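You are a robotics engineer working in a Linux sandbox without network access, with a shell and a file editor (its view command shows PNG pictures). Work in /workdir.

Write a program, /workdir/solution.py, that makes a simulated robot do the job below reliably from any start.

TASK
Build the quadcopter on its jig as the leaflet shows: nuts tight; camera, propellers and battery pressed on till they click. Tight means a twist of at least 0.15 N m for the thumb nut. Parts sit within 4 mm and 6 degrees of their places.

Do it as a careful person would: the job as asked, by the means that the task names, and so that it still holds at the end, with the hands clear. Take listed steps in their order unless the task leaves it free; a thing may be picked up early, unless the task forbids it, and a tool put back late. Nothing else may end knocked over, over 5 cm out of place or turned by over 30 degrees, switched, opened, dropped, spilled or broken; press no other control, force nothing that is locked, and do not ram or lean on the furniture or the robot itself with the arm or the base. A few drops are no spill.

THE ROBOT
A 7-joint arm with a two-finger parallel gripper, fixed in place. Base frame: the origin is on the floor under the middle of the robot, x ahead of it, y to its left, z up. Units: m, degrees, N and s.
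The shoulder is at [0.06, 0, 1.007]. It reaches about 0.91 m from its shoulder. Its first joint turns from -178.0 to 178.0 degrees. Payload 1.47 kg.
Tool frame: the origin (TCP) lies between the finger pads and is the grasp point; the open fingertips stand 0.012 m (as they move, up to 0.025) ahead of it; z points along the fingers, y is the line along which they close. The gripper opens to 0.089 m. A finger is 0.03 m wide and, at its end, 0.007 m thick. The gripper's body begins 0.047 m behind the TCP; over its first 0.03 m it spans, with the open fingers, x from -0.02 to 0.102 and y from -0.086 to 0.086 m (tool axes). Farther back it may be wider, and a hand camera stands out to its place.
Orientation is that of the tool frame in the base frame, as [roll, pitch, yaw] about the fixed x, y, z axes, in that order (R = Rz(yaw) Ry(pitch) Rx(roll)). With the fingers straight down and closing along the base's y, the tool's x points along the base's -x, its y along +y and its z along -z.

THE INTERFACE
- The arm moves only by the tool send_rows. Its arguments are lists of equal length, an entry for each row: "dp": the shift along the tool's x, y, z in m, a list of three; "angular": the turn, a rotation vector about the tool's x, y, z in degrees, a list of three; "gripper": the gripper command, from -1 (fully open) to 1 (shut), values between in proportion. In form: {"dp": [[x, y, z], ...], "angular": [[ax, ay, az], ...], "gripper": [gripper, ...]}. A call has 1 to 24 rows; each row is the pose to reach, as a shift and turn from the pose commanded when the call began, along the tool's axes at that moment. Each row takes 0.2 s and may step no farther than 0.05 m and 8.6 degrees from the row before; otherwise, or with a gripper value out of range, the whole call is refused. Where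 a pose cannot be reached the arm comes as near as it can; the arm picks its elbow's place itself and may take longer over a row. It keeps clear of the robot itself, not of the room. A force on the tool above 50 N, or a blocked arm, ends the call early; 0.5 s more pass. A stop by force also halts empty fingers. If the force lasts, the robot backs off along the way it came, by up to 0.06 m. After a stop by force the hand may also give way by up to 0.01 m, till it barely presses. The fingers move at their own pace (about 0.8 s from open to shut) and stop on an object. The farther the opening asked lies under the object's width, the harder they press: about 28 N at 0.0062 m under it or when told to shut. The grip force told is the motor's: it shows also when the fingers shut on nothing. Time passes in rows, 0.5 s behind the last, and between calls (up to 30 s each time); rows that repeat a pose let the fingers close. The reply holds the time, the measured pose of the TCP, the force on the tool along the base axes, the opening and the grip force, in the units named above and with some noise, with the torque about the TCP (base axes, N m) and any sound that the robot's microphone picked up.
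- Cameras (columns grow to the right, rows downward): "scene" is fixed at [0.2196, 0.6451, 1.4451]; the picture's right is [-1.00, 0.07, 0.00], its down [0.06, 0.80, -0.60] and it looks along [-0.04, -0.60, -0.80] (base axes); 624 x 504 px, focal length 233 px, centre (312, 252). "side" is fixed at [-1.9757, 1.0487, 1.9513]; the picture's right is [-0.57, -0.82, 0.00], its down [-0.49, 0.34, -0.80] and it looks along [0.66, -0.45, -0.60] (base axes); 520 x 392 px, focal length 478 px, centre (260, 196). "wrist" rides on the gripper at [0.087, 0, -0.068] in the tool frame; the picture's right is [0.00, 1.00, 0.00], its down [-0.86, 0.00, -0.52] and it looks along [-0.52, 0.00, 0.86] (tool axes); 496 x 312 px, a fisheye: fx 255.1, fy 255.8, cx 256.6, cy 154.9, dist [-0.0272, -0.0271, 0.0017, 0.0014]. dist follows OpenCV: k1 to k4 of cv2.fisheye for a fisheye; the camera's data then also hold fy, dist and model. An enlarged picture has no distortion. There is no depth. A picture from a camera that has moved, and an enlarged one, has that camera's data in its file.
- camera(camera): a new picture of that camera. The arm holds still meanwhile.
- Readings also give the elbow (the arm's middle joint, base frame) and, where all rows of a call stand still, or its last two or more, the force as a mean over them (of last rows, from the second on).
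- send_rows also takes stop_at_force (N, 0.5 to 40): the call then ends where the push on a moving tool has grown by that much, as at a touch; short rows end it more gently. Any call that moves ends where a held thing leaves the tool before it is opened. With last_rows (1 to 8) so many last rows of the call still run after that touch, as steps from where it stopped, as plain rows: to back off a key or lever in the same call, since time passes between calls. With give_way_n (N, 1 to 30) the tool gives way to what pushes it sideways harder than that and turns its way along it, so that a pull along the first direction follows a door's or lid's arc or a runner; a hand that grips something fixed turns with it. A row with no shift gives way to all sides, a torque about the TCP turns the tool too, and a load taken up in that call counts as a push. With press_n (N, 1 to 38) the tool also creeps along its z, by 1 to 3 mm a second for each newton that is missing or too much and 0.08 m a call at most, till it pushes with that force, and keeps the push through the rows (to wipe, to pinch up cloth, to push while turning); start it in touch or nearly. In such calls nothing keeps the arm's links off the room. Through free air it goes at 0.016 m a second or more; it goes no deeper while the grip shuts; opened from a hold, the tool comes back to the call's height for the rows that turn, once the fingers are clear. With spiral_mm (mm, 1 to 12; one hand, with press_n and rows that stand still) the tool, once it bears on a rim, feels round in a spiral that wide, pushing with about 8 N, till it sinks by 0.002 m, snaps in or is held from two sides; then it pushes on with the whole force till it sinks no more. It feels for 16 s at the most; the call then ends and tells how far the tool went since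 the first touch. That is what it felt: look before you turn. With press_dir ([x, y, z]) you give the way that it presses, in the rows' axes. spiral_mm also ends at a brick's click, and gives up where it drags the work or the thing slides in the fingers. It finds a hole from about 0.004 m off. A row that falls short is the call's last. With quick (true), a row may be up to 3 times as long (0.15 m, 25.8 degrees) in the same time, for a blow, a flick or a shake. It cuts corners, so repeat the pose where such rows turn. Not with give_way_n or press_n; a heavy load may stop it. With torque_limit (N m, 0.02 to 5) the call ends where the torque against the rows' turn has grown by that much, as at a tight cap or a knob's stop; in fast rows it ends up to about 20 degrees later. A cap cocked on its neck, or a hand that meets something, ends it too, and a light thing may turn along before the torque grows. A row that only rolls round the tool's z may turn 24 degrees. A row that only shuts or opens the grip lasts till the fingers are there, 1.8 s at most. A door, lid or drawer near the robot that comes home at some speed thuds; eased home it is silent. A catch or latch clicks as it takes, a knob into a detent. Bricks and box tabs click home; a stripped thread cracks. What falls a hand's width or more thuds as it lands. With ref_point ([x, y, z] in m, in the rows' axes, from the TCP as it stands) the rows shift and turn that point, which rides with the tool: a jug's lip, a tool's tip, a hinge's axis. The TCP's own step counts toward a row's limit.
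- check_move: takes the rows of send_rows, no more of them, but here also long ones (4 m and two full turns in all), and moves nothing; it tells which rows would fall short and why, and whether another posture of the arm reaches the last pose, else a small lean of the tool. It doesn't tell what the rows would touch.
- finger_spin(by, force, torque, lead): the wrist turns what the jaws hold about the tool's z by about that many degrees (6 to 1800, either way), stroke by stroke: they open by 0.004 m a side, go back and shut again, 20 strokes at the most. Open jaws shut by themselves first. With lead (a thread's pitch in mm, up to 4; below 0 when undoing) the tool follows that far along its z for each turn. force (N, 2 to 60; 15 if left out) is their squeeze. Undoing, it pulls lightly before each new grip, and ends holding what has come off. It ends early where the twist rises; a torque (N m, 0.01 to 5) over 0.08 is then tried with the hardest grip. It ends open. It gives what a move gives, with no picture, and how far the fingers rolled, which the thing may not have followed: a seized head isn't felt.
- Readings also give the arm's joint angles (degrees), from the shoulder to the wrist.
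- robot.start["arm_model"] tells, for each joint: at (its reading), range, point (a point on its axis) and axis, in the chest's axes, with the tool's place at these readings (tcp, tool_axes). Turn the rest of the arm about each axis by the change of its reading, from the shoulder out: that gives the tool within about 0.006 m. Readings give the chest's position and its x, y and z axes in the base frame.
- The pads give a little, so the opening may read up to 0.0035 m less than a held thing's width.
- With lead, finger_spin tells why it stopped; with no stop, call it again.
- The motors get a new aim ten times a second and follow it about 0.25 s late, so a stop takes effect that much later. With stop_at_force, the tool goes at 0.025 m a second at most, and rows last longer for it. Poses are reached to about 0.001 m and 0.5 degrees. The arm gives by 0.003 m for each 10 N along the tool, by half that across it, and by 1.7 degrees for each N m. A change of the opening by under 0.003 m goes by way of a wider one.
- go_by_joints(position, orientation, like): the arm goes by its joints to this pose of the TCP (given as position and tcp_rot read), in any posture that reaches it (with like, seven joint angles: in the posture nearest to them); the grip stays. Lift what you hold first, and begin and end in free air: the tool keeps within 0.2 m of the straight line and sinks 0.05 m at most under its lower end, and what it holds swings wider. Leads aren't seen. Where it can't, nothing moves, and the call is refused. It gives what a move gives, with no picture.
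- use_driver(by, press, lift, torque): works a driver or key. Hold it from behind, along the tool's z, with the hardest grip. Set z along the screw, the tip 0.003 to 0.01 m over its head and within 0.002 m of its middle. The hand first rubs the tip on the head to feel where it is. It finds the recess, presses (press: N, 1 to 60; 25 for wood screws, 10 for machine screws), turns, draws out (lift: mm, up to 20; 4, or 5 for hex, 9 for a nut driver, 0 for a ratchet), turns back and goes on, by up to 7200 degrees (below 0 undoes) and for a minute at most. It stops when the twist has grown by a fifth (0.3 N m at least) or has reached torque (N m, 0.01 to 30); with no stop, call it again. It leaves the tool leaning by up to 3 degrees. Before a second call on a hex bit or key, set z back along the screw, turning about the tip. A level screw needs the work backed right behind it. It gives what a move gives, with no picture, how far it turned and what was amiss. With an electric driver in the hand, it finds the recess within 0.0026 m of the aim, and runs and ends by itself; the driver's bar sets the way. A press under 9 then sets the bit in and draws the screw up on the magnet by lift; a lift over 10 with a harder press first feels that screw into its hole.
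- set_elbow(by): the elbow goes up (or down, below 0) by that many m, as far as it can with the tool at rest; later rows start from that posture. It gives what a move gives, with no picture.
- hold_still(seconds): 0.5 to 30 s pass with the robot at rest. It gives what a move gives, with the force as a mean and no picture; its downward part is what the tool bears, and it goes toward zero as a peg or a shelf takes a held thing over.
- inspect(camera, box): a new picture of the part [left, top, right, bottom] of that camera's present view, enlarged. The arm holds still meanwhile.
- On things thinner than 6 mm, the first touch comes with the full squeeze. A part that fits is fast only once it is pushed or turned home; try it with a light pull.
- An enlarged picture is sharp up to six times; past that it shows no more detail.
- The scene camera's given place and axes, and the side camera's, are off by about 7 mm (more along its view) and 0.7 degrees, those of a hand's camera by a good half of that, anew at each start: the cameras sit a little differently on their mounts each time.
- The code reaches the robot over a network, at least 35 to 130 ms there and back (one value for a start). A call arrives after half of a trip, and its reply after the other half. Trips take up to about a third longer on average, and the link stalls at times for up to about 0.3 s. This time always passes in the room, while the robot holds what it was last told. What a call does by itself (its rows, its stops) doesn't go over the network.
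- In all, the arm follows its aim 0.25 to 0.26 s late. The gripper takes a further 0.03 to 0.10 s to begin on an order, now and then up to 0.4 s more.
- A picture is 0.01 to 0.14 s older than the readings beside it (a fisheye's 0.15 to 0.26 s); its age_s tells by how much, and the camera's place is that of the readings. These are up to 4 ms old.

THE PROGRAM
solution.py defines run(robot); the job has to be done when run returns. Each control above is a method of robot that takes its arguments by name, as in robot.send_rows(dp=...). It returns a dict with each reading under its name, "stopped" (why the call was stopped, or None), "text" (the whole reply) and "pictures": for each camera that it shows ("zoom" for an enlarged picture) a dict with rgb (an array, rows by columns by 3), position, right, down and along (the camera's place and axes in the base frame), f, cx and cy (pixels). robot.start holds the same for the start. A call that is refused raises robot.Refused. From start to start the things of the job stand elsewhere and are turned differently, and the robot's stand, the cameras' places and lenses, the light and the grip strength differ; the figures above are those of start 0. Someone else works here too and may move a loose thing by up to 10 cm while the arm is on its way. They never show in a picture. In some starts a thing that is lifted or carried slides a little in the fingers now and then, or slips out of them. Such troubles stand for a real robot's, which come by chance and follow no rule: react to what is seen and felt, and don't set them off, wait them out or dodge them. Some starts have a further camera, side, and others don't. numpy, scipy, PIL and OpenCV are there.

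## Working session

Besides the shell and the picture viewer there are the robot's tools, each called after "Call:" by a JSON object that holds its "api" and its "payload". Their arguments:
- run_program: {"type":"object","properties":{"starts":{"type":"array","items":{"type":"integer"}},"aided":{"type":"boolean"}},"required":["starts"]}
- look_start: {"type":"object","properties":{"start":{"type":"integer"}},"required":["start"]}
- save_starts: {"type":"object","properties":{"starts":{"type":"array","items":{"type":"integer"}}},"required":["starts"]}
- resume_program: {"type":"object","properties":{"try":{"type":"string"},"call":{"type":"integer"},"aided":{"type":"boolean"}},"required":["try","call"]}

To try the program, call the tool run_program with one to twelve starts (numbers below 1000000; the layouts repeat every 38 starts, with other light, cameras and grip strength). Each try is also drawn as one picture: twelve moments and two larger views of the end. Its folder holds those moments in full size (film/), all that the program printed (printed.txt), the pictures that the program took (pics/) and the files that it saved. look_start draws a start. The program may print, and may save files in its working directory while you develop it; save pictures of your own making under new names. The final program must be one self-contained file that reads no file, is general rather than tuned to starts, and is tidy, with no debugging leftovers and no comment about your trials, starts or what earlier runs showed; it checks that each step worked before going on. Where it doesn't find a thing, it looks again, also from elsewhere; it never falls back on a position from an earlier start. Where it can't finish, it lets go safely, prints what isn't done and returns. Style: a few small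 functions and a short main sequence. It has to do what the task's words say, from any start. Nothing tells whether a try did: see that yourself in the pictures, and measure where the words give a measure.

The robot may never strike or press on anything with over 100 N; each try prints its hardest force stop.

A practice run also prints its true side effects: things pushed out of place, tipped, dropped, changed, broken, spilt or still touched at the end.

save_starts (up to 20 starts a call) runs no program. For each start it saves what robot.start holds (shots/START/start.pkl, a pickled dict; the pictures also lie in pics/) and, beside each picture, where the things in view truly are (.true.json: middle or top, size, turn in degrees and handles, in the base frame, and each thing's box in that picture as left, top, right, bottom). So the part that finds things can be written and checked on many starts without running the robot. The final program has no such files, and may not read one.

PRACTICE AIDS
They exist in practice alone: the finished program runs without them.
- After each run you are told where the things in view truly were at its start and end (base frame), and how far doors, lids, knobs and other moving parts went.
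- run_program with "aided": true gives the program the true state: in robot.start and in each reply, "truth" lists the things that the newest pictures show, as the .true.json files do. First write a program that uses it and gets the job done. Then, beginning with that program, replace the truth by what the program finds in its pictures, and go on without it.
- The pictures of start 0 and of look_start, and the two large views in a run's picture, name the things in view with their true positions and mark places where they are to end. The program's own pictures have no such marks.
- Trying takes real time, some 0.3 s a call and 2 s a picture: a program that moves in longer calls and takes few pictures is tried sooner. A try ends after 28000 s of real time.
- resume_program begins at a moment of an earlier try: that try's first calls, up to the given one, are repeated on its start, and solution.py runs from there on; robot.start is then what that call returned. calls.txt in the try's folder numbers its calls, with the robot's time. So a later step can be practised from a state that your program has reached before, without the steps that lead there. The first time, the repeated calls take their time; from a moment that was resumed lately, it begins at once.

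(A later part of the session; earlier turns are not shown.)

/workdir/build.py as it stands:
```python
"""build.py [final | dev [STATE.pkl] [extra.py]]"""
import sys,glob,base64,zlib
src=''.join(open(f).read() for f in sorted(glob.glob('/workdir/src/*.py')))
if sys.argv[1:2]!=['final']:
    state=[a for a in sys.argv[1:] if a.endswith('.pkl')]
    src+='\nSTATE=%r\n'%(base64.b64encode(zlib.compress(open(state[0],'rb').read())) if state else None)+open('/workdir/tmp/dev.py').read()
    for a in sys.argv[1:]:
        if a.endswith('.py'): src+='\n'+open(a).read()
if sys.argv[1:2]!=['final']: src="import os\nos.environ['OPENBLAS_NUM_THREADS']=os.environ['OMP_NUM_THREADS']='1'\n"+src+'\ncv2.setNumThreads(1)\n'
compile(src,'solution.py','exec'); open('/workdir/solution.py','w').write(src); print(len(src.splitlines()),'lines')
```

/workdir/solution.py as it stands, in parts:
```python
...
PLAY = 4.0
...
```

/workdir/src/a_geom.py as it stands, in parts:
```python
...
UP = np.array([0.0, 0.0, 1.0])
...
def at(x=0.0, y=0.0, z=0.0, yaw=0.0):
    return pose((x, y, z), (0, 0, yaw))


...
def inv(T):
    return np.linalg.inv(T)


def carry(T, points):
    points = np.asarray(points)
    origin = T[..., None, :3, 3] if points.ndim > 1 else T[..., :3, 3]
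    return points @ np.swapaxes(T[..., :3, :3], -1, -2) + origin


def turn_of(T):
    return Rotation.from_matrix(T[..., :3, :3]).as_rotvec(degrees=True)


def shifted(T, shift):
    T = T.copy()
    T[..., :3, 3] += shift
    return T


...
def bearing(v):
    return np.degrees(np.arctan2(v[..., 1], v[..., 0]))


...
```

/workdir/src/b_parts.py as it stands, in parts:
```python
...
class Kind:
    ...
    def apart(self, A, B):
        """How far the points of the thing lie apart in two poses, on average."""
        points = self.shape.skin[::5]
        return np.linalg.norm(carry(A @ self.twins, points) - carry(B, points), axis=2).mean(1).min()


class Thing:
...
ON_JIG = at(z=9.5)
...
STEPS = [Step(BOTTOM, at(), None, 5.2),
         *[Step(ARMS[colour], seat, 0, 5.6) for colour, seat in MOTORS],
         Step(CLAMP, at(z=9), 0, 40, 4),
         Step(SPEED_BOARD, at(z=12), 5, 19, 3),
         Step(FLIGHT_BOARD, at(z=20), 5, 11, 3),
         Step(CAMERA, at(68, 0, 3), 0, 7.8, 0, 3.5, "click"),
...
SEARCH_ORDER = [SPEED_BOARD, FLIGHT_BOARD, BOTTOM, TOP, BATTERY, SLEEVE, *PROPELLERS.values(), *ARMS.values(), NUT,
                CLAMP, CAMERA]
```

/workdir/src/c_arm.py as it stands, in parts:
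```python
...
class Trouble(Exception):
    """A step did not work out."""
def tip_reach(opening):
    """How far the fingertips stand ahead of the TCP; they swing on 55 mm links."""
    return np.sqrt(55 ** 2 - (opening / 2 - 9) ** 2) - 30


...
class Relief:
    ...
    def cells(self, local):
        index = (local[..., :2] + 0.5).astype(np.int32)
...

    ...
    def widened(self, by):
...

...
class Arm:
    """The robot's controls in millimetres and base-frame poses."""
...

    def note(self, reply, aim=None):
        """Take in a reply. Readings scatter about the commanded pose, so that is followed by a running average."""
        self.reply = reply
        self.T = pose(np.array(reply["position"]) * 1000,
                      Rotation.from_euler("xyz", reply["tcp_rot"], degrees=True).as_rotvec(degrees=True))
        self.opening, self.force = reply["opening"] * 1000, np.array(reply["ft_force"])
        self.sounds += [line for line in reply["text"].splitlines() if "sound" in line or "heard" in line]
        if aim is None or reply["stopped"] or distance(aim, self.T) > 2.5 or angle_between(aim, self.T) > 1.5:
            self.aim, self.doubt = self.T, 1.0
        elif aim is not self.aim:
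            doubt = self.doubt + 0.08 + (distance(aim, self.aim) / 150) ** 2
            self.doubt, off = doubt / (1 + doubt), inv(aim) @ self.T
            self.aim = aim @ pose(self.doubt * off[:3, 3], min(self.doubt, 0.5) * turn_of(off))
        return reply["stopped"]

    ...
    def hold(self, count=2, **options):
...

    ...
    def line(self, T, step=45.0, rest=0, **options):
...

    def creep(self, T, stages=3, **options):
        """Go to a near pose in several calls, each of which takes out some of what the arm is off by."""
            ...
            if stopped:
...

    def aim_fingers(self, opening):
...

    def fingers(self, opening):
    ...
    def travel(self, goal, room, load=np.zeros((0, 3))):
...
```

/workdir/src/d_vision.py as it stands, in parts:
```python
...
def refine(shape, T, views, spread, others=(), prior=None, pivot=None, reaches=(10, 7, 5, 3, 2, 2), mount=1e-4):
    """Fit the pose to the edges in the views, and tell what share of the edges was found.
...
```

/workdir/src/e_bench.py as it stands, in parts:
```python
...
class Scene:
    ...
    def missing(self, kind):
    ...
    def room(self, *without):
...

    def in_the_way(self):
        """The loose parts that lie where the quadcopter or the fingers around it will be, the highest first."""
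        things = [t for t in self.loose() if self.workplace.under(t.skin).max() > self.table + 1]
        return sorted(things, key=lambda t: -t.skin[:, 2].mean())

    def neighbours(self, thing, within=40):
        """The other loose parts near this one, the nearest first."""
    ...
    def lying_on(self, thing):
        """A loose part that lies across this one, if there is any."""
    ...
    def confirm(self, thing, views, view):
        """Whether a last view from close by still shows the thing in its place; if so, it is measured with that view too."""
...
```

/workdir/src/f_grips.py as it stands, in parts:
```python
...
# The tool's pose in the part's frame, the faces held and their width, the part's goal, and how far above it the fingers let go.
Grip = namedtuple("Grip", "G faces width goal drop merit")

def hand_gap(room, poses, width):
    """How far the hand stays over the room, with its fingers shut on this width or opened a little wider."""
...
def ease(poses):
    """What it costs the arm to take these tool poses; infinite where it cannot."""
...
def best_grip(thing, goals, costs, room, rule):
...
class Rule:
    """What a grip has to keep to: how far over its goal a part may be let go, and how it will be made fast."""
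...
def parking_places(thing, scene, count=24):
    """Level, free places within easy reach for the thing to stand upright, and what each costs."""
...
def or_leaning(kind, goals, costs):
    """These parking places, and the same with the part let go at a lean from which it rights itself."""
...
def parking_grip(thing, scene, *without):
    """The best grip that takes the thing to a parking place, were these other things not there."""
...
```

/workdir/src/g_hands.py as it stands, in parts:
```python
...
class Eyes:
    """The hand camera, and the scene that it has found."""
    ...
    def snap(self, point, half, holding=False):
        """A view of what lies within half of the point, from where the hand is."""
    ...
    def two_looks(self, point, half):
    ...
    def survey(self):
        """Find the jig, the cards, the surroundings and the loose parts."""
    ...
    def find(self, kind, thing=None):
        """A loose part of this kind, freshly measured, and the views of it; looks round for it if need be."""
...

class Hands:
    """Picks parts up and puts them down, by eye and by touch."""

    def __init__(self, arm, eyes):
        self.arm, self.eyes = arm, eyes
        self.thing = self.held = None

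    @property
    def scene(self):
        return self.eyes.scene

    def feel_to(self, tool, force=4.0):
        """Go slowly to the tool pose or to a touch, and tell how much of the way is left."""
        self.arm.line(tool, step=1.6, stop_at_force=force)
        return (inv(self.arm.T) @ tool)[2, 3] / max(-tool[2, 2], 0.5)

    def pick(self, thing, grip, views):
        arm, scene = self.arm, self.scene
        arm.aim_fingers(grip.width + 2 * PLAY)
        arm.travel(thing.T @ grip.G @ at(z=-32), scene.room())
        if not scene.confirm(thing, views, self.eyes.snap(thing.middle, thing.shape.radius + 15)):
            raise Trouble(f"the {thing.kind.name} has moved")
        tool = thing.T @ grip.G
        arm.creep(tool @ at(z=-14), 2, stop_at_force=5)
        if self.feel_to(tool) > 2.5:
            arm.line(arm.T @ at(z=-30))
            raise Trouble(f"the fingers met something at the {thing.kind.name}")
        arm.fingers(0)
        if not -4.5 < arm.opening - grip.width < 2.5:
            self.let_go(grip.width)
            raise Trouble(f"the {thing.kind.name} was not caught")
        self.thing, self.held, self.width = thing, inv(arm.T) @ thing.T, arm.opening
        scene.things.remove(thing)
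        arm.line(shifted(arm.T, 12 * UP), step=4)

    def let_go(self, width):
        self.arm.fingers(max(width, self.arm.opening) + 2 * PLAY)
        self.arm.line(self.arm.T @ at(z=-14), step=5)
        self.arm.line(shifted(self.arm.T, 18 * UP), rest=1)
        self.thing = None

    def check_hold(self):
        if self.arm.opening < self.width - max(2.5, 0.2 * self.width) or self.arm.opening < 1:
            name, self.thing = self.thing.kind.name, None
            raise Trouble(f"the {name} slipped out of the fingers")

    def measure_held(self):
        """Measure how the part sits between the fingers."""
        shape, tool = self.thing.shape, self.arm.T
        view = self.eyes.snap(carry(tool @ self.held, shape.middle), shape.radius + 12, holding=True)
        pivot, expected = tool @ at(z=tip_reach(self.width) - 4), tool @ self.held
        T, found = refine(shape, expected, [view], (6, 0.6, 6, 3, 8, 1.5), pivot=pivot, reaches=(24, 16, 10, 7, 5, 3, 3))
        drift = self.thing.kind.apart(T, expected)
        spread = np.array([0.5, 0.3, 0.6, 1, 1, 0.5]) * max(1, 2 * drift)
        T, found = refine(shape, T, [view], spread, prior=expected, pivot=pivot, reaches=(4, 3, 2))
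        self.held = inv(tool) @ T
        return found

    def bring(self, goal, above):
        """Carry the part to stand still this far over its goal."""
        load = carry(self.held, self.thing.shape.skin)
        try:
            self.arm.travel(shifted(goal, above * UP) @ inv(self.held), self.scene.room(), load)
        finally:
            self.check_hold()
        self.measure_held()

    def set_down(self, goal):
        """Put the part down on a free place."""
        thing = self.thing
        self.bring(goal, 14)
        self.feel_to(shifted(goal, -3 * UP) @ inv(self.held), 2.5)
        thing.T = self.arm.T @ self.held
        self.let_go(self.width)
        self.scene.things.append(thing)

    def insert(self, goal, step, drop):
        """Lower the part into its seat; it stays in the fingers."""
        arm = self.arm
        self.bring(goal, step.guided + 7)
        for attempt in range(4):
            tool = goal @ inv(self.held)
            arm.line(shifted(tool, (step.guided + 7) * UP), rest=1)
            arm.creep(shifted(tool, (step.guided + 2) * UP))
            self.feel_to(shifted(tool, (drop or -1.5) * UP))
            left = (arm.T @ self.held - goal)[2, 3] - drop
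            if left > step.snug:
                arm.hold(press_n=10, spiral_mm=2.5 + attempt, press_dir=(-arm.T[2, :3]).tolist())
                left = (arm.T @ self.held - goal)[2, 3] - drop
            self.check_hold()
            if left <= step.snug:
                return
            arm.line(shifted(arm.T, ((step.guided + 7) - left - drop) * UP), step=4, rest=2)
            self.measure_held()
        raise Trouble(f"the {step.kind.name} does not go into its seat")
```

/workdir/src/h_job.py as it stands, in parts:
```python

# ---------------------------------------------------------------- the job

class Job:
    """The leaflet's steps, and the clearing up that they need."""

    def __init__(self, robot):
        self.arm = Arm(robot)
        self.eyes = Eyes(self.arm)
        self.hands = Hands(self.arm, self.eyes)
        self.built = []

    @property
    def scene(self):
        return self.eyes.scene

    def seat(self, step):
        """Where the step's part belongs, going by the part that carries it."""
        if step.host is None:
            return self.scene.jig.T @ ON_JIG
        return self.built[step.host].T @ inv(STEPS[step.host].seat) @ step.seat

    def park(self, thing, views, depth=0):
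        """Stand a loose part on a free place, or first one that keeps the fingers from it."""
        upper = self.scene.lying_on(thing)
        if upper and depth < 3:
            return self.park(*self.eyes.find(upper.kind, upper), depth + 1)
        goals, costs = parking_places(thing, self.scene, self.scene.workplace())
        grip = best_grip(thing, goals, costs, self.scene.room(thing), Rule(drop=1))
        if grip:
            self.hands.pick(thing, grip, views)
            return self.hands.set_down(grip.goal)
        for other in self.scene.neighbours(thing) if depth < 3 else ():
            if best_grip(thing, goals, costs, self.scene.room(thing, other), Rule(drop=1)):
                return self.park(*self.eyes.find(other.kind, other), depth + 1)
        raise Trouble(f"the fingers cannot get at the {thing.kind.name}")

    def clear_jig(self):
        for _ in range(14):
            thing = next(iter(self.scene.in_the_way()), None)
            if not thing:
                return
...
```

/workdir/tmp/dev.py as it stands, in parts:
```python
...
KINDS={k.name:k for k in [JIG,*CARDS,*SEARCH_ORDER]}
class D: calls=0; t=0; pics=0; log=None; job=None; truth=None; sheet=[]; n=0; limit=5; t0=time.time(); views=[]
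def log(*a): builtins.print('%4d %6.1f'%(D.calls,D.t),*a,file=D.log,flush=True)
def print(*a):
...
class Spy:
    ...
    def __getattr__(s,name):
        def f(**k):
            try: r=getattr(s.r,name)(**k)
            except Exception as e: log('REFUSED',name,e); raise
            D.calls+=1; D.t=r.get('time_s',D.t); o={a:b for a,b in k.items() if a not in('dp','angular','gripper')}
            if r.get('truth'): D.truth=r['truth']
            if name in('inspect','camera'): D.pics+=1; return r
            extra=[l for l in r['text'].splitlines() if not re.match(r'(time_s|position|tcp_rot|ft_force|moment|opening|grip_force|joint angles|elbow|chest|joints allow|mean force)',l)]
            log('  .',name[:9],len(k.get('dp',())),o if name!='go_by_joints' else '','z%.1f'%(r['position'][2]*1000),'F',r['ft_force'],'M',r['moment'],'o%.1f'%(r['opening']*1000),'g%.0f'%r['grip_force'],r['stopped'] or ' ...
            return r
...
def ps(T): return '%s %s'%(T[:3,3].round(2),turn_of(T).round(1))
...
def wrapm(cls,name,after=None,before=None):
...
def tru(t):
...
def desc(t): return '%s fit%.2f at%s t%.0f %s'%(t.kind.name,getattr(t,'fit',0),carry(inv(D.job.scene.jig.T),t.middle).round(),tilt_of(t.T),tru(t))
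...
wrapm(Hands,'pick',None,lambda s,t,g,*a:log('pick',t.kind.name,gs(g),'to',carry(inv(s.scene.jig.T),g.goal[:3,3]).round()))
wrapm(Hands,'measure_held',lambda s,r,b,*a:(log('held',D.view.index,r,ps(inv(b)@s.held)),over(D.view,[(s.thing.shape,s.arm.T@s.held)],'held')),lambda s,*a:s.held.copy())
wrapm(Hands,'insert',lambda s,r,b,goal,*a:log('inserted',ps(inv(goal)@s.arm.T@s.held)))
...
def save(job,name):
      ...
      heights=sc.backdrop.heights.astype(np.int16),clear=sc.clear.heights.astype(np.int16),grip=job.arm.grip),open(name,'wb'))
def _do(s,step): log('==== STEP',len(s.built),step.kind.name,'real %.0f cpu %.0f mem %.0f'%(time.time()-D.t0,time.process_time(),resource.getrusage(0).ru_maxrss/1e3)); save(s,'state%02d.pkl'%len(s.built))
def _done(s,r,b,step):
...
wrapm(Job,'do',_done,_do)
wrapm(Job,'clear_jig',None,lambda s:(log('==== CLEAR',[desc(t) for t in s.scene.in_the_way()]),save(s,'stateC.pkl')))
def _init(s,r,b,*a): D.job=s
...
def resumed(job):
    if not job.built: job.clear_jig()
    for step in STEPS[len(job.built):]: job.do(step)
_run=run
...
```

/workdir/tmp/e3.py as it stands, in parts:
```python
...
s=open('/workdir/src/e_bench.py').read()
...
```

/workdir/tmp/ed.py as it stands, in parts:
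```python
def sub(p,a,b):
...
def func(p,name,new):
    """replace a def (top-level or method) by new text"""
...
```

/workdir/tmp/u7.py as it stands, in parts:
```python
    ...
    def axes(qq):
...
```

View /workdir/tmp/leaf.png

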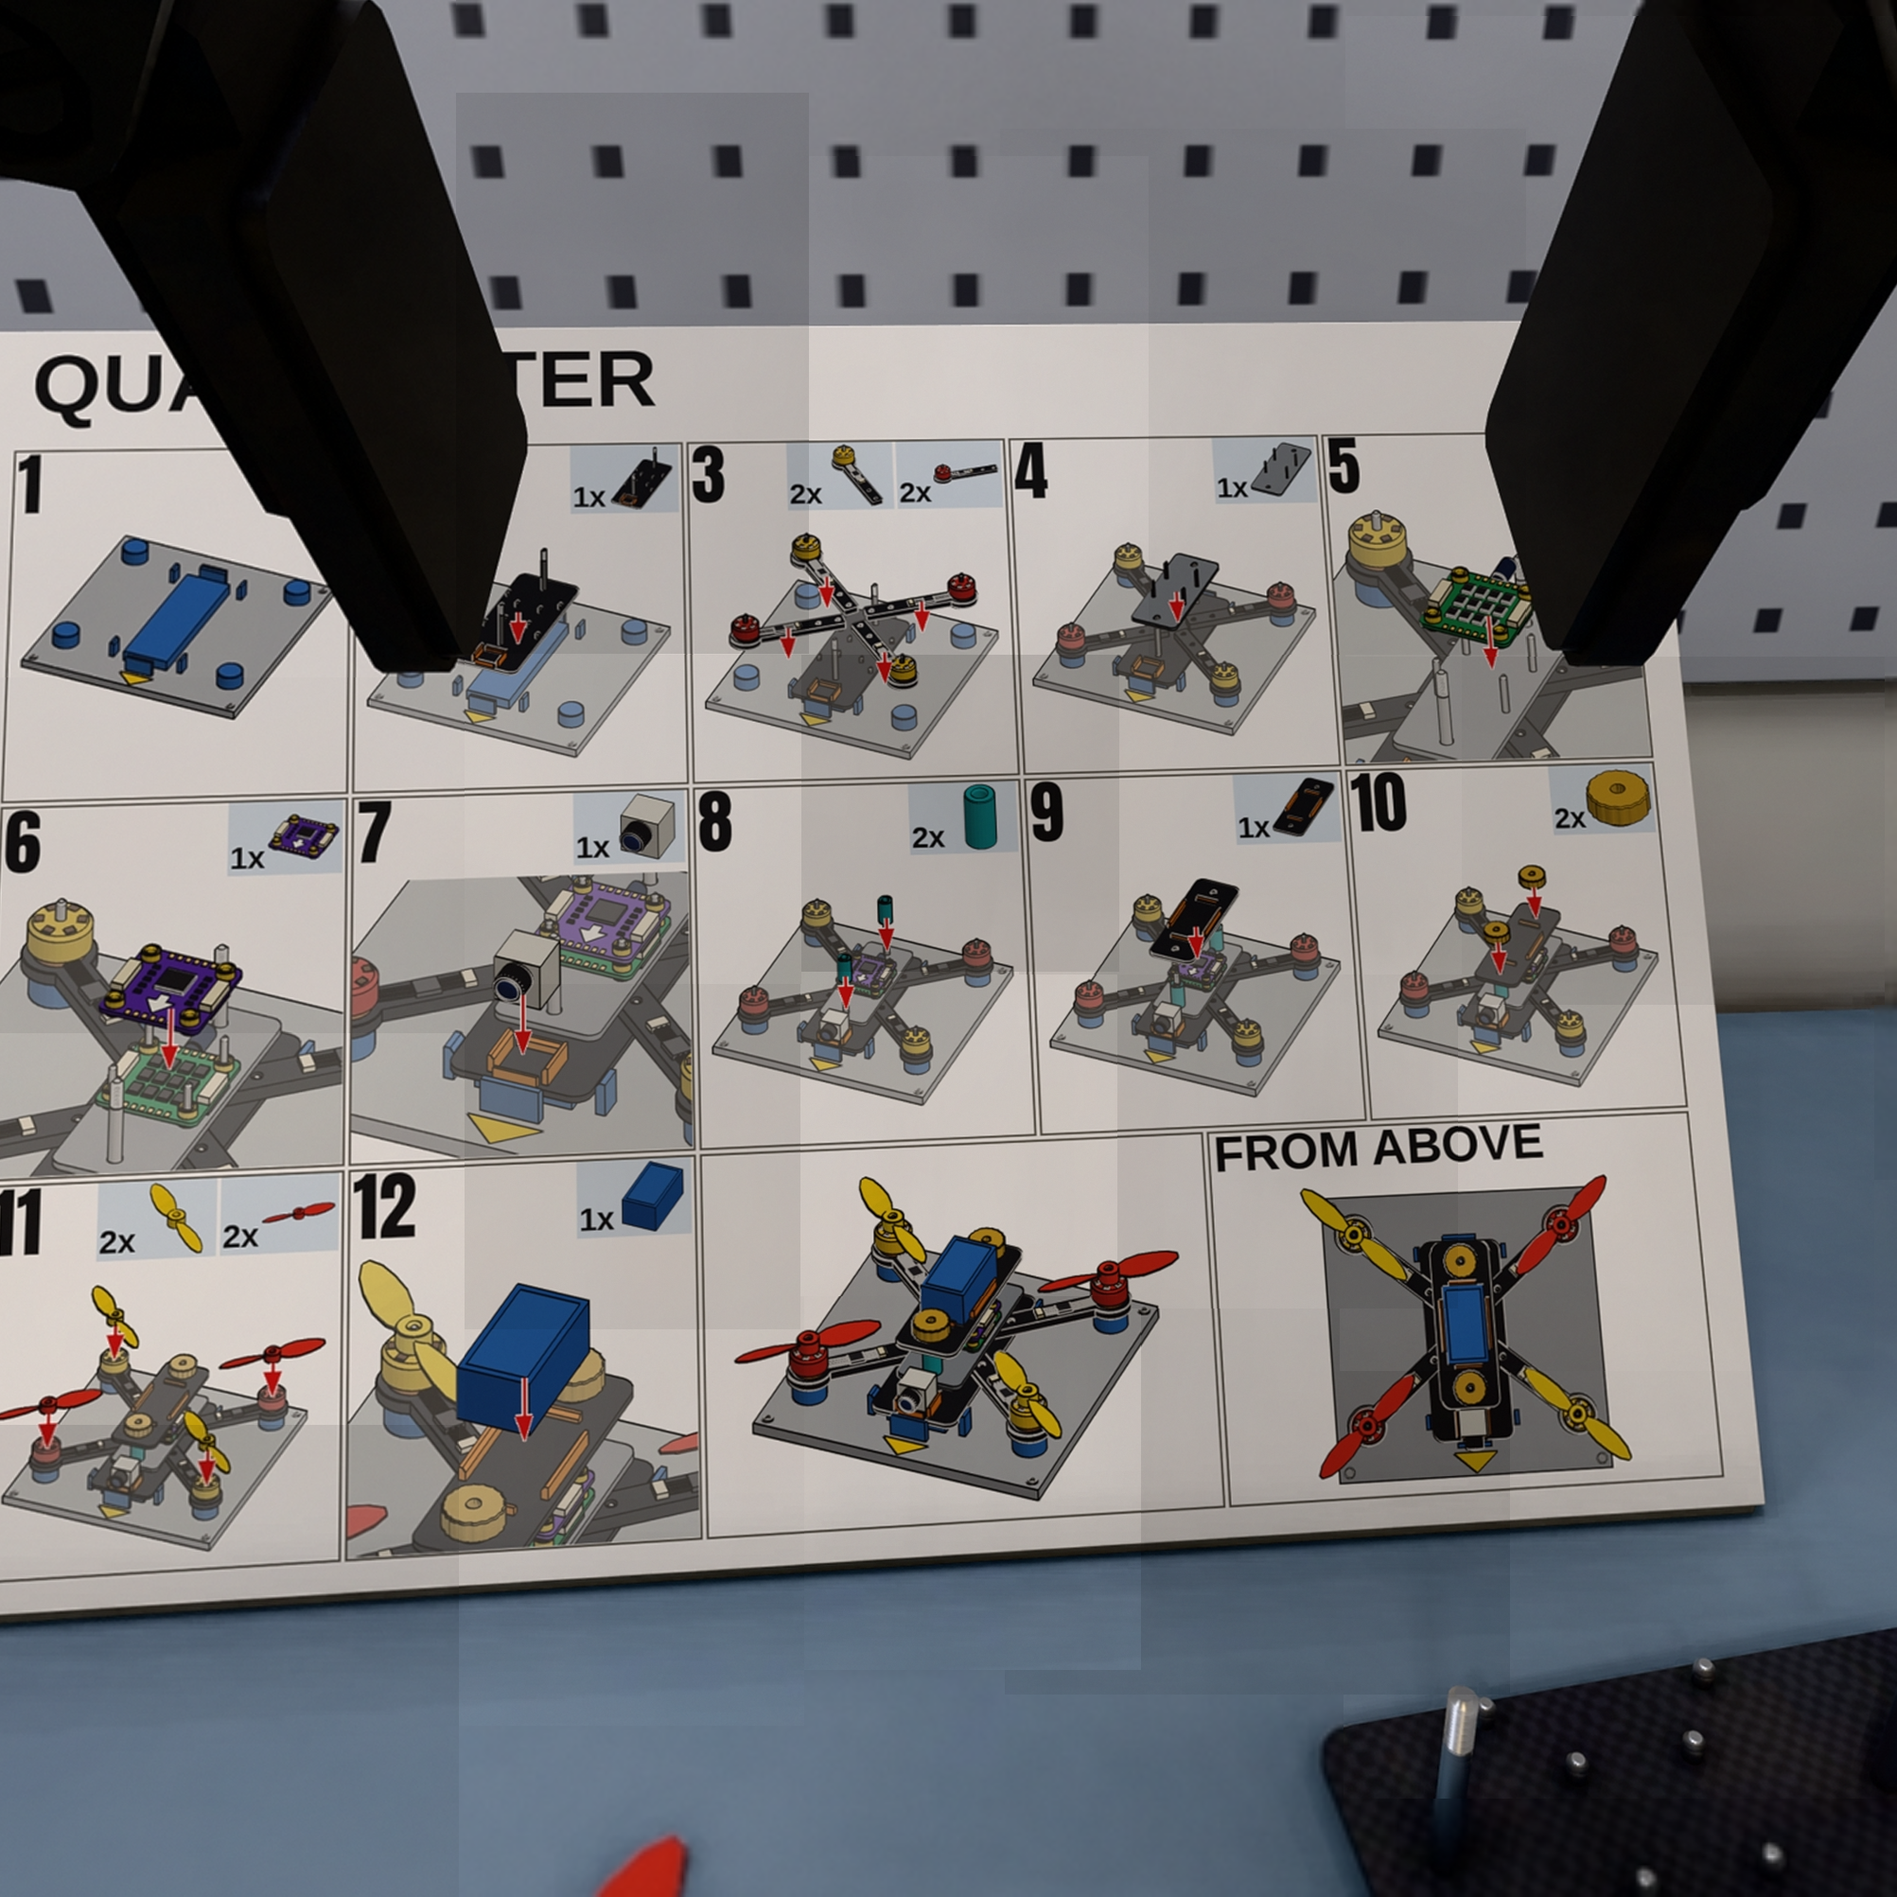

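```bash
cd /workdir && cat > tmp/e4.py <<'EOF'
from ed import *
func('g_hands','Hands','''
class Hands:
    """Picks parts up and puts them down, by eye and by touch."""

    def __init__(self, arm, eyes):
        self.arm, self.eyes = arm, eyes
        self.thing = self.grip = self.held = self.width = None

    @property
    def scene(self):
        return self.eyes.scene

    @property
    def part(self):
        """The pose of the part that is held."""
        return self.arm.T @ self.held

    def height_over(self, goal):
        """How high the spot where the part is held stands over its place at the goal."""
        return (carry(self.part, self.grip.frame[:3, 3]) - carry(goal, self.grip.frame[:3, 3]))[2]

    def feel_to(self, tool, force=4.0):
        """Go slowly to the tool pose or to a touch, and tell how much of the way is left."""
        self.arm.line(tool, step=1.6, stop_at_force=force)
        return (inv(self.arm.T) @ tool)[2, 3] / max(-tool[2, 2], 0.5)

    def pick(self, thing, grip, views):
        arm, scene = self.arm, self.scene
        arm.aim_fingers(grip.width + 2 * PLAY)
        arm.travel(thing.T @ grip.G @ at(z=-32), scene.room())
        if not scene.confirm(thing, views, self.eyes.snap(thing.middle, thing.shape.radius + 15)):
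            raise Trouble(f"the {thing.kind.name} has moved")
        tool = thing.T @ grip.G
        arm.creep(tool @ at(z=-14), 2, stop_at_force=5)
        if self.feel_to(tool) > 2.5:
            arm.line(arm.T @ at(z=-30))
            raise Trouble(f"the fingers met something at the {thing.kind.name}")
        arm.fingers(0)
        if not -4.5 < arm.opening - grip.width < 2.5:
            self.let_go(grip.width)
            raise Trouble(f"the {thing.kind.name} was not caught")
        off = (inv(arm.T) @ thing.T @ grip.frame - inv(grip.G) @ grip.frame)[:3, 3]
        self.thing, self.grip, self.held, self.width = thing, grip, shifted(inv(grip.G), off * [1, 0, 1]), arm.opening
        scene.things.remove(thing)
        arm.line(shifted(arm.T, 12 * UP), step=4)

    def let_go(self, width=0):
        self.arm.fingers(max(width, self.arm.opening) + 2 * PLAY)
        self.arm.line(self.arm.T @ at(z=-14), step=5)
        self.arm.line(shifted(self.arm.T, 18 * UP), rest=1)
        self.thing = None

    def check_hold(self):
        if self.arm.opening < self.width - max(2.5, 0.2 * self.width) or self.arm.opening < 1:
            name, self.thing = self.thing.kind.name, None
            raise Trouble(f"the {name} slipped out of the fingers")

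    def measure_held(self):
        """Measure how the part sits between the fingers: nearly as before, unless it has clearly slid."""
        kind, shape, expected = self.thing.kind, self.thing.shape, self.part
        view = self.eyes.snap(carry(expected, shape.middle), shape.radius + 12, holding=True)
        pivot = self.arm.T @ at(z=tip_reach(self.width) - 4)
        near = refine(shape, expected, [view], (0.5, 0.3, 0.5, 1, 1.5, 0.5), pivot=pivot, reaches=(7, 5, 3, 2))
        slid = refine(shape, expected, [view], (6, 0.6, 6, 3, 8, 1.5), pivot=pivot, reaches=(24, 16, 10, 7, 5, 3, 2))
        self.fits = near, slid
        T, found = slid if slid[1] > near[1] + 0.08 else near
        self.held = inv(self.arm.T) @ T
        return found

    def bring(self, goal, above):
        """Carry the part to stand still this far over its goal."""
        load = carry(self.held, self.thing.shape.skin)
        try:
            self.arm.travel(shifted(goal, above * UP) @ inv(self.held), self.scene.room(), load)
        finally:
            self.check_hold()
        self.measure_held()

    def place_for_held(self):
        """The best parking place that the part can be taken to as it is held."""
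        self.thing.T = self.part
        goals, costs = or_leaning(self.thing.kind, *parking_places(self.thing, self.scene, 150))
        tools = goals @ inv(self.held)
        costs = costs + ease(tools) + np.maximum(-hand_gap(self.scene.room(), tools, round(self.width)), 0) / 3
        if not np.isfinite(costs).any():
            raise Trouble(f"there is no place to put the {self.thing.kind.name} down")
        return goals[np.argmin(costs)]

    def set_down(self, goal=None):
        """Put the part down on a free place, or on another if it meets something there."""
        thing = self.thing
        for attempt in range(3):
            goal = self.place_for_held() if attempt or goal is None else goal
            self.bring(goal, 14)
            self.feel_to(shifted(goal, -3 * UP) @ inv(self.held), 2.5)
            if self.height_over(goal) < 3.5:
                break
            self.scene.avoid(carry(goal, thing.shape.skin))
        thing.T, thing.parked = at(*goal[:3, 3], bearing(goal[:3, 0])), True
        self.let_go()
        self.scene.things.append(thing)

    def insert(self, goal, step):
        """Lower the part into its seat; it stays in the fingers."""
        arm, drop = self.arm, self.grip.drop
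        self.bring(goal, step.guided + 7)
        for attempt in range(4):
            tool = goal @ inv(self.held)
            arm.line(shifted(tool, (step.guided + 7) * UP), rest=1)
            arm.creep(shifted(tool, (step.guided + 2) * UP))
            self.feel_to(shifted(tool, (drop or -1.5) * UP))
            if self.height_over(goal) - drop > step.snug:
                arm.hold(press_n=10, spiral_mm=2.5 + attempt, press_dir=arm.down)
            self.check_hold()
            if self.height_over(goal) - drop <= step.snug:
                return
            arm.line(shifted(arm.T, (step.guided + 7 - self.height_over(goal)) * UP), step=4, rest=2)
            self.measure_held()
        raise Trouble(f"the {step.kind.name} does not go into its seat")

    def click(self):
        """Press the part home till it clicks."""
        for force in (15, 25, 35):
            self.arm.hold(6, press_n=force, press_dir=self.arm.down)
            if any("click" in sound for sound in self.arm.sounds):
                return
        print(f"the {self.thing.kind.name} did not click")

    def screw(self):
        """Run the nut down and tighten it."""
        for _ in range(3):
            self.arm.note(self.arm.robot.finger_spin(by=1080, force=20, torque=0.22, lead=0.8))
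            self.arm.aim_fingers(self.arm.opening)
            if "twist" in self.arm.reply["text"]:
                return
''')
sub('f_grips','"G faces width goal drop merit"','"G frame width goal drop merit"')
sub('c_arm','''    def note(self, reply, aim=None):''','''    @property
    def down(self):
        """The way down, in the tool's axes."""
        return (-self.aim[2, :3]).tolist()

    def note(self, reply, aim=None):''')
sub('c_arm','''if "sound" in line or "heard" in line]''','''if "click" in line]''')
sub('e_bench','''    def in_the_way(self):''','''    def avoid(self, points):
        """Keep away from here when parking: something is there that has not been seen."""
        self.no_parking.heights[self.no_parking.cells(carry(self.no_parking.into, points))] = 999
        self.no_parking = self.no_parking.widened(2)

    def in_the_way(self):''')
open('/workdir/src/h_job.py','w').write('''

# ---------------------------------------------------------------- the job

class Job:
    """The leaflet's steps, and the clearing up that they need."""

    def __init__(self, robot):
        self.arm = Arm(robot)
        self.eyes = Eyes(self.arm)
        self.hands = Hands(self.arm, self.eyes)
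        self.built = []

    @property
    def scene(self):
        return self.eyes.scene

    def seat(self, step):
        """Where the step's part belongs, going by the part that carries it."""
        if step.host is None:
            return self.scene.jig.T @ ON_JIG
        return self.built[step.host].T @ inv(STEPS[step.host].seat) @ step.seat

    def park(self, thing, views, depth=0):
        """Stand a loose part on a free place, or first one that keeps the fingers from it."""
        upper = self.scene.lying_on(thing)
        if upper and depth < 3:
            return self.park(*self.eyes.find(upper.kind, upper), depth + 1)
        grip = parking_grip(thing, self.scene)
        if grip:
            self.hands.pick(thing, grip, views)
            return self.hands.set_down(grip.goal)
        for other in self.scene.neighbours(thing) if depth < 3 else ():
            if parking_grip(thing, self.scene, other):
                return self.park(*self.eyes.find(other.kind, other), depth + 1)
        raise Trouble(f"the fingers cannot get at the {thing.kind.name}")

    def clear_jig(self, step):
        """Park the parts that lie in the way, but for one that this step can take straight from there."""
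        for _ in range(12):
            things = [t for t in self.scene.in_the_way() if t.tries < 3]
            if not things or (len(things) == 1 and things[0].kind is step.kind):
                return
            thing, views = self.eyes.find(things[0].kind, things[0])
            if thing in self.scene.in_the_way():
                thing.tries += 1
                self.park(thing, views)
                thing.tries -= 1

    def inspect_seat(self, thing, goal):
        """Look whether the part sits in its seat; if it does not, it is a loose part again."""
        thing.T = goal
        self.scene.things.append(thing)
        views, around = self.eyes.two_looks(thing.middle, thing.shape.radius + 15), self.scene.around(thing)
        T, found = refine(thing.shape, goal, views, (2, 2, 2, 2, 2, 3), around)
        self.check = T, found
        if found < 0.3 or thing.kind.apart(T, goal) > 2.5:
            print(f"the {thing.kind.name} is not in its seat")
        thing.T, _ = refine(thing.shape, goal, views, (1, 1, 0.1, 0.01, 0.01, 2), around, reaches=(5, 3, 2))
        thing.loose = False
        self.built.append(thing)

    def fit(self, step):
        """Try to bring the step's part to its seat; it may only get as far as a better place to take it from."""
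        thing, views = self.eyes.find(step.kind)
        goals = self.seat(step) @ step.kind.twins
        grip = best_grip(thing, goals, np.zeros(len(goals)), self.scene.room(thing), Rule(step.drop, step.fix))
        thing.tries += 1
        if self.scene.lying_on(thing) or not grip or (grip.merit < 0.2 and not thing.parked):
            self.park(thing, views)
            thing.tries -= 1
            return
        self.hands.pick(thing, grip, views)
        self.arm.sounds.clear()
        self.hands.insert(grip.goal, step)
        if step.fix == "click":
            self.hands.click()
        if step.fix == "screw":
            self.hands.screw()
        self.hands.let_go()
        self.inspect_seat(thing, grip.goal)

    def recover(self):
        """After a mishap, put down what is still held."""
        if self.hands.thing:
            self.hands.set_down()

    def do(self, step):
        done = len(self.built)
        for _ in range(10):
            try:
                self.recover()
                self.clear_jig(step)
                self.fit(step)
            except Trouble as trouble:
                print(trouble)
            if len(self.built) > done:
                return
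        raise Trouble(f"the {step.kind.name} could not be fitted")


def run(robot):
    job = Job(robot)
    job.eyes.survey()
    for step in STEPS:
        job.do(step)
''')
d='/workdir/tmp/dev.py'
sub(d,"""wrapm(Hands,'measure_held',lambda s,r,b,*a:(log('held',D.view.index,r,ps(inv(b)@s.held)),""","""def heldinfo(s,b):
    P=s.grip.frame[:3,3]; o=''
    for T,f in s.fits: H=inv(s.arm.T)@T; o+=' | %.2f d%s r%s'%(f,(carry(H,P)-carry(b,P)).round(1),turn_of(H@inv(b)).round(1))
    return o+' '+tru(Thing(s.thing.kind,s.part))
wrapm(Hands,'measure_held',lambda s,r,b,*a:(log('held',D.view.index,'%.2f'%r,heldinfo(s,b)),""")
sub(d,"""wrapm(Job,'clear_jig',None,lambda s:(log('==== CLEAR',[desc(t) for t in s.scene.in_the_way()]),save(s,'stateC.pkl')))""",
"""wrapm(Eyes,'survey',lambda s,r,b:(log('==== CLEAR',[desc(t) for t in s.scene.in_the_way()],'missing',[k.name for k in SEARCH_ORDER if s.scene.missing(k)]),save(D.job,'stateC.pkl')))
wrapm(Job,'inspect_seat',lambda s,r,b,t,g:log('check %.2f'%s.check[1],ps(inv(g)@s.check[0]),D.view.index))""")
sub(d,"    if not job.built: job.clear_jig()\n","")
sub(d,"def _do(s,step): log(","def _do(s,step): D.stept=D.t; log(")
sub(d,"            if r.get('truth')","            if D.stept and D.t-D.stept>D.patience: log('TOO LONG'); raise KeyboardInterrupt\n            if r.get('truth')")
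sub(d,"class D: calls=0;","class D: stept=0; patience=400; calls=0;")
EOF
cd tmp && python e4.py && cd .. && python build.py
```

```text
1796 lines
```

Call:
{"api": "run_program", "payload": {"starts": [0,2,3], "aided": true}}

```text
start 0: the program ran to its end; ended at 1257 s after 548 calls; force stops 0; side effects: quad arm is still touched; quad prop is still touched; picture: runs/015_start0/film.png
truly, at the start (base frame, m): bottom plate middle [0.621, 0.249, 0.779], turned -45.0 degrees; red motor arm middle [0.331, 0.684, 0.758], turned -147.0 degrees; yellow motor arm middle [0.399, 0.577, 0.757], turned 122.0 degrees; yellow motor arm middle [0.073, 0.479, 0.764], turned 81.0 degrees; red motor arm middle [0.282, 0.272, 0.756], turned -110.0 degrees; spacer sleeve middle [0.447, 0.225, 0.76], turned 67.0 degrees; spacer sleeve middle [0.766, 0.074, 0.752], turned -107.0 degrees; clamp plate middle [0.682, 0.188, 0.766], turned -45.0 degrees; speed controller board middle [0.534, 0.165, 0.756], turned -45.0 degrees; flight controller board middle [0.581, 0.11, 0.756], turned -45.0 degrees; top plate middle [0.738, 0.132, 0.759], turned -45.0 degrees; red propeller middle [0.321, 0.235, 0.746], turned -10.0 degrees; yellow propeller middle [0.412, 0.635, 0.746], turned -125.0 degrees; yellow propeller middle [0.261, 0.579, 0.75], turned -46.0 degrees; red propeller middle [0.072, 0.448, 0.744], turned 142.0 degrees; thumb nut middle [0.403, 0.34, 0.754], turned 148.0 degrees
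truly, at the end (base frame, m): bottom plate middle [0.455, 0.322, 0.782], turned -45.0 degrees; red motor arm middle [0.526, 0.326, 0.776], turned -5.0 degrees; yellow motor arm middle [0.466, 0.267, 0.776], turned -86.0 degrees; yellow motor arm middle [0.46, 0.392, 0.776], turned 95.0 degrees; red motor arm middle [0.401, 0.333, 0.776], turned 174.0 degrees; clamp plate middle [0.463, 0.33, 0.778], turned -45.0 degrees; speed controller board middle [0.468, 0.334, 0.774], turned -45.0 degrees; flight controller board middle [0.463, 0.329, 0.782], turned -45.0 degrees; top plate middle [0.463, 0.329, 0.798], turned 135.0 degrees; red propeller middle [0.321, 0.236, 0.744], turned -9.0 degrees; yellow propeller middle [0.413, 0.634, 0.744], turned -126.0 degrees; yellow propeller middle [0.457, 0.43, 0.788], turned 97.0 degrees; red propeller middle [0.072, 0.448, 0.744], turned 142.0 degrees; thumb nut middle [0.433, 0.298, 0.803], turned -167.0 degrees; nose camera middle [0.412, 0.278, 0.772], turned -44.0 degrees; flight battery middle [0.708, 0.029, 0.758], turned -140.0 degrees
199 the red motor arm is not in its seat
342 the camera did not click
402 the sleeve is not in its seat
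471 the thumb nut slipped out of the fingers
526 the thumb nut is not in its seat
548 the yellow propeller did not click
706, in print
    if D.n>D.limit: raise KeyboardInterrupt
                    ^^^^^^^^^^^^^^^^^^^^^^^
KeyboardInterrupt

start 2: the program ran to its end; ended at 1243 s after 545 calls; force stops 0; side effects: quad arm is still touched; quad prop is still touched; picture: runs/015_start2/film.png
truly, at the start (base frame, m): bottom plate middle [0.625, 0.362, 0.768], turned 50.0 degrees; red motor arm middle [0.237, 0.667, 0.76], turned -146.0 degrees; yellow motor arm middle [0.299, 0.576, 0.761], turned 140.0 degrees; yellow motor arm middle [0.329, 0.213, 0.755], turned -27.0 degrees; red motor arm middle [0.168, 0.506, 0.766], turned 173.0 degrees; spacer sleeve middle [0.231, 0.289, 0.752], turned 40.0 degrees; spacer sleeve middle [0.627, 0.124, 0.758], turned 12.0 degrees; clamp plate middle [0.673, 0.246, 0.761], turned 139.0 degrees; speed controller board middle [0.532, 0.171, 0.756], turned -45.0 degrees; flight controller board middle [0.578, 0.115, 0.756], turned -45.0 degrees; top plate middle [0.736, 0.136, 0.759], turned -45.0 degrees; red propeller middle [0.447, 0.491, 0.746], turned -166.0 degrees; yellow propeller middle [0.336, 0.356, 0.746], turned 19.0 degrees; yellow propeller middle [0.157, 0.482, 0.751], turned 40.0 degrees; red propeller middle [0.344, 0.703, 0.744], turned -52.0 degrees; thumb nut middle [0.465, 0.275, 0.754], turned 57.0 degrees
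truly, at the end (base frame, m): bottom plate middle [0.455, 0.322, 0.783], turned -45.0 degrees; red motor arm middle [0.525, 0.326, 0.776], turned -5.0 degrees; yellow motor arm middle [0.46, 0.392, 0.776], turned 94.0 degrees; yellow motor arm middle [0.468, 0.267, 0.776], turned -84.0 degrees; red motor arm middle [0.401, 0.333, 0.776], turned 174.0 degrees; clamp plate middle [0.464, 0.33, 0.78], turned -45.0 degrees; speed controller board middle [0.459, 0.325, 0.777], turned 135.0 degrees; flight controller board middle [0.464, 0.33, 0.784], turned 135.0 degrees; top plate middle [0.464, 0.33, 0.801], turned -45.0 degrees; red propeller middle [0.299, 0.467, 0.75], turned -62.0 degrees; yellow propeller middle [0.458, 0.43, 0.787], turned -83.0 degrees; yellow propeller middle [0.157, 0.484, 0.75], turned 38.0 degrees; red propeller middle [0.344, 0.703, 0.744], turned -52.0 degrees; thumb nut middle [0.432, 0.299, 0.81], turned -126.0 degrees; thumb nut middle [0.494, 0.361, 0.802], turned 129.0 degrees; nose camera middle [0.412, 0.278, 0.772], turned -45.0 degrees
62 the fingers cannot get at the bottom plate
66 the fingers cannot get at the bottom plate
70 the fingers cannot get at the bottom plate
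358 the camera did not click
523 the thumb nut is not in its seat
545 the yellow propeller did not click
706, in print
    if D.n>D.limit: raise KeyboardInterrupt
                    ^^^^^^^^^^^^^^^^^^^^^^^
KeyboardInterrupt

start 3: the program ran to its end; ended at 575 s after 327 calls; force stops 0; side effects: quad clamp is still touched; picture: runs/015_start3/film.png
truly, at the start (base frame, m): bottom plate middle [0.534, 0.281, 0.776], turned 147.0 degrees; red motor arm middle [0.189, 0.249, 0.755], turned 149.0 degrees; yellow motor arm middle [0.3, 0.455, 0.766], turned -164.0 degrees; yellow motor arm middle [0.233, 0.689, 0.758], turned 169.0 degrees; red motor arm middle [0.184, 0.484, 0.761], turned -120.0 degrees; spacer sleeve middle [0.578, 0.059, 0.758], turned -6.0 degrees; spacer sleeve middle [0.598, 0.197, 0.758], turned -82.0 degrees; clamp plate middle [0.709, 0.247, 0.751], turned 47.0 degrees; speed controller board middle [0.464, 0.165, 0.756], turned -45.0 degrees; flight controller board middle [0.51, 0.11, 0.756], turned -45.0 degrees; top plate middle [0.668, 0.132, 0.759], turned -45.0 degrees; red propeller middle [0.478, 0.453, 0.744], turned 143.0 degrees; yellow propeller middle [0.227, 0.665, 0.748], turned -36.0 degrees; yellow propeller middle [0.102, 0.593, 0.75], turned -105.0 degrees; red propeller middle [0.274, 0.43, 0.751], turned -66.0 degrees; thumb nut middle [0.342, 0.144, 0.746], turned 39.0 degrees
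truly, at the end (base frame, m): bottom plate middle [0.385, 0.321, 0.782], turned -45.0 degrees; red motor arm middle [0.33, 0.332, 0.776], turned 176.0 degrees; yellow motor arm middle [0.388, 0.391, 0.776], turned 97.0 degrees; yellow motor arm middle [0.447, 0.247, 0.754], turned -91.0 degrees; red motor arm middle [0.455, 0.326, 0.776], turned -5.0 degrees; spacer sleeve middle [0.578, 0.059, 0.758], turned -6.0 degrees; spacer sleeve middle [0.598, 0.197, 0.758], turned -82.0 degrees; clamp plate middle [0.392, 0.329, 0.825], turned -45.0 degrees; speed controller board middle [0.464, 0.165, 0.756], turned -45.0 degrees; flight controller board middle [0.51, 0.11, 0.756], turned -45.0 degrees; top plate middle [0.668, 0.132, 0.759], turned -45.0 degrees; red propeller middle [0.478, 0.453, 0.744], turned 143.0 degrees; yellow propeller middle [0.226, 0.662, 0.744], turned -41.0 degrees; yellow propeller middle [0.102, 0.593, 0.75], turned -105.0 degrees; red propeller middle [0.274, 0.43, 0.75], turned -66.0 degrees; thumb nut middle [0.342, 0.144, 0.746], turned 39.0 degrees
67 the fingers cannot get at the bottom plate
71 the fingers cannot get at the bottom plate
75 the fingers cannot get at the bottom plate
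228 the clamp plate has moved
251 the clamp plate slipped out of the fingers
327 the clamp plate does not go into its seat
706, in print
    if D.n>D.limit: raise KeyboardInterrupt
                    ^^^^^^^^^^^^^^^^^^^^^^^
KeyboardInterrupt
```

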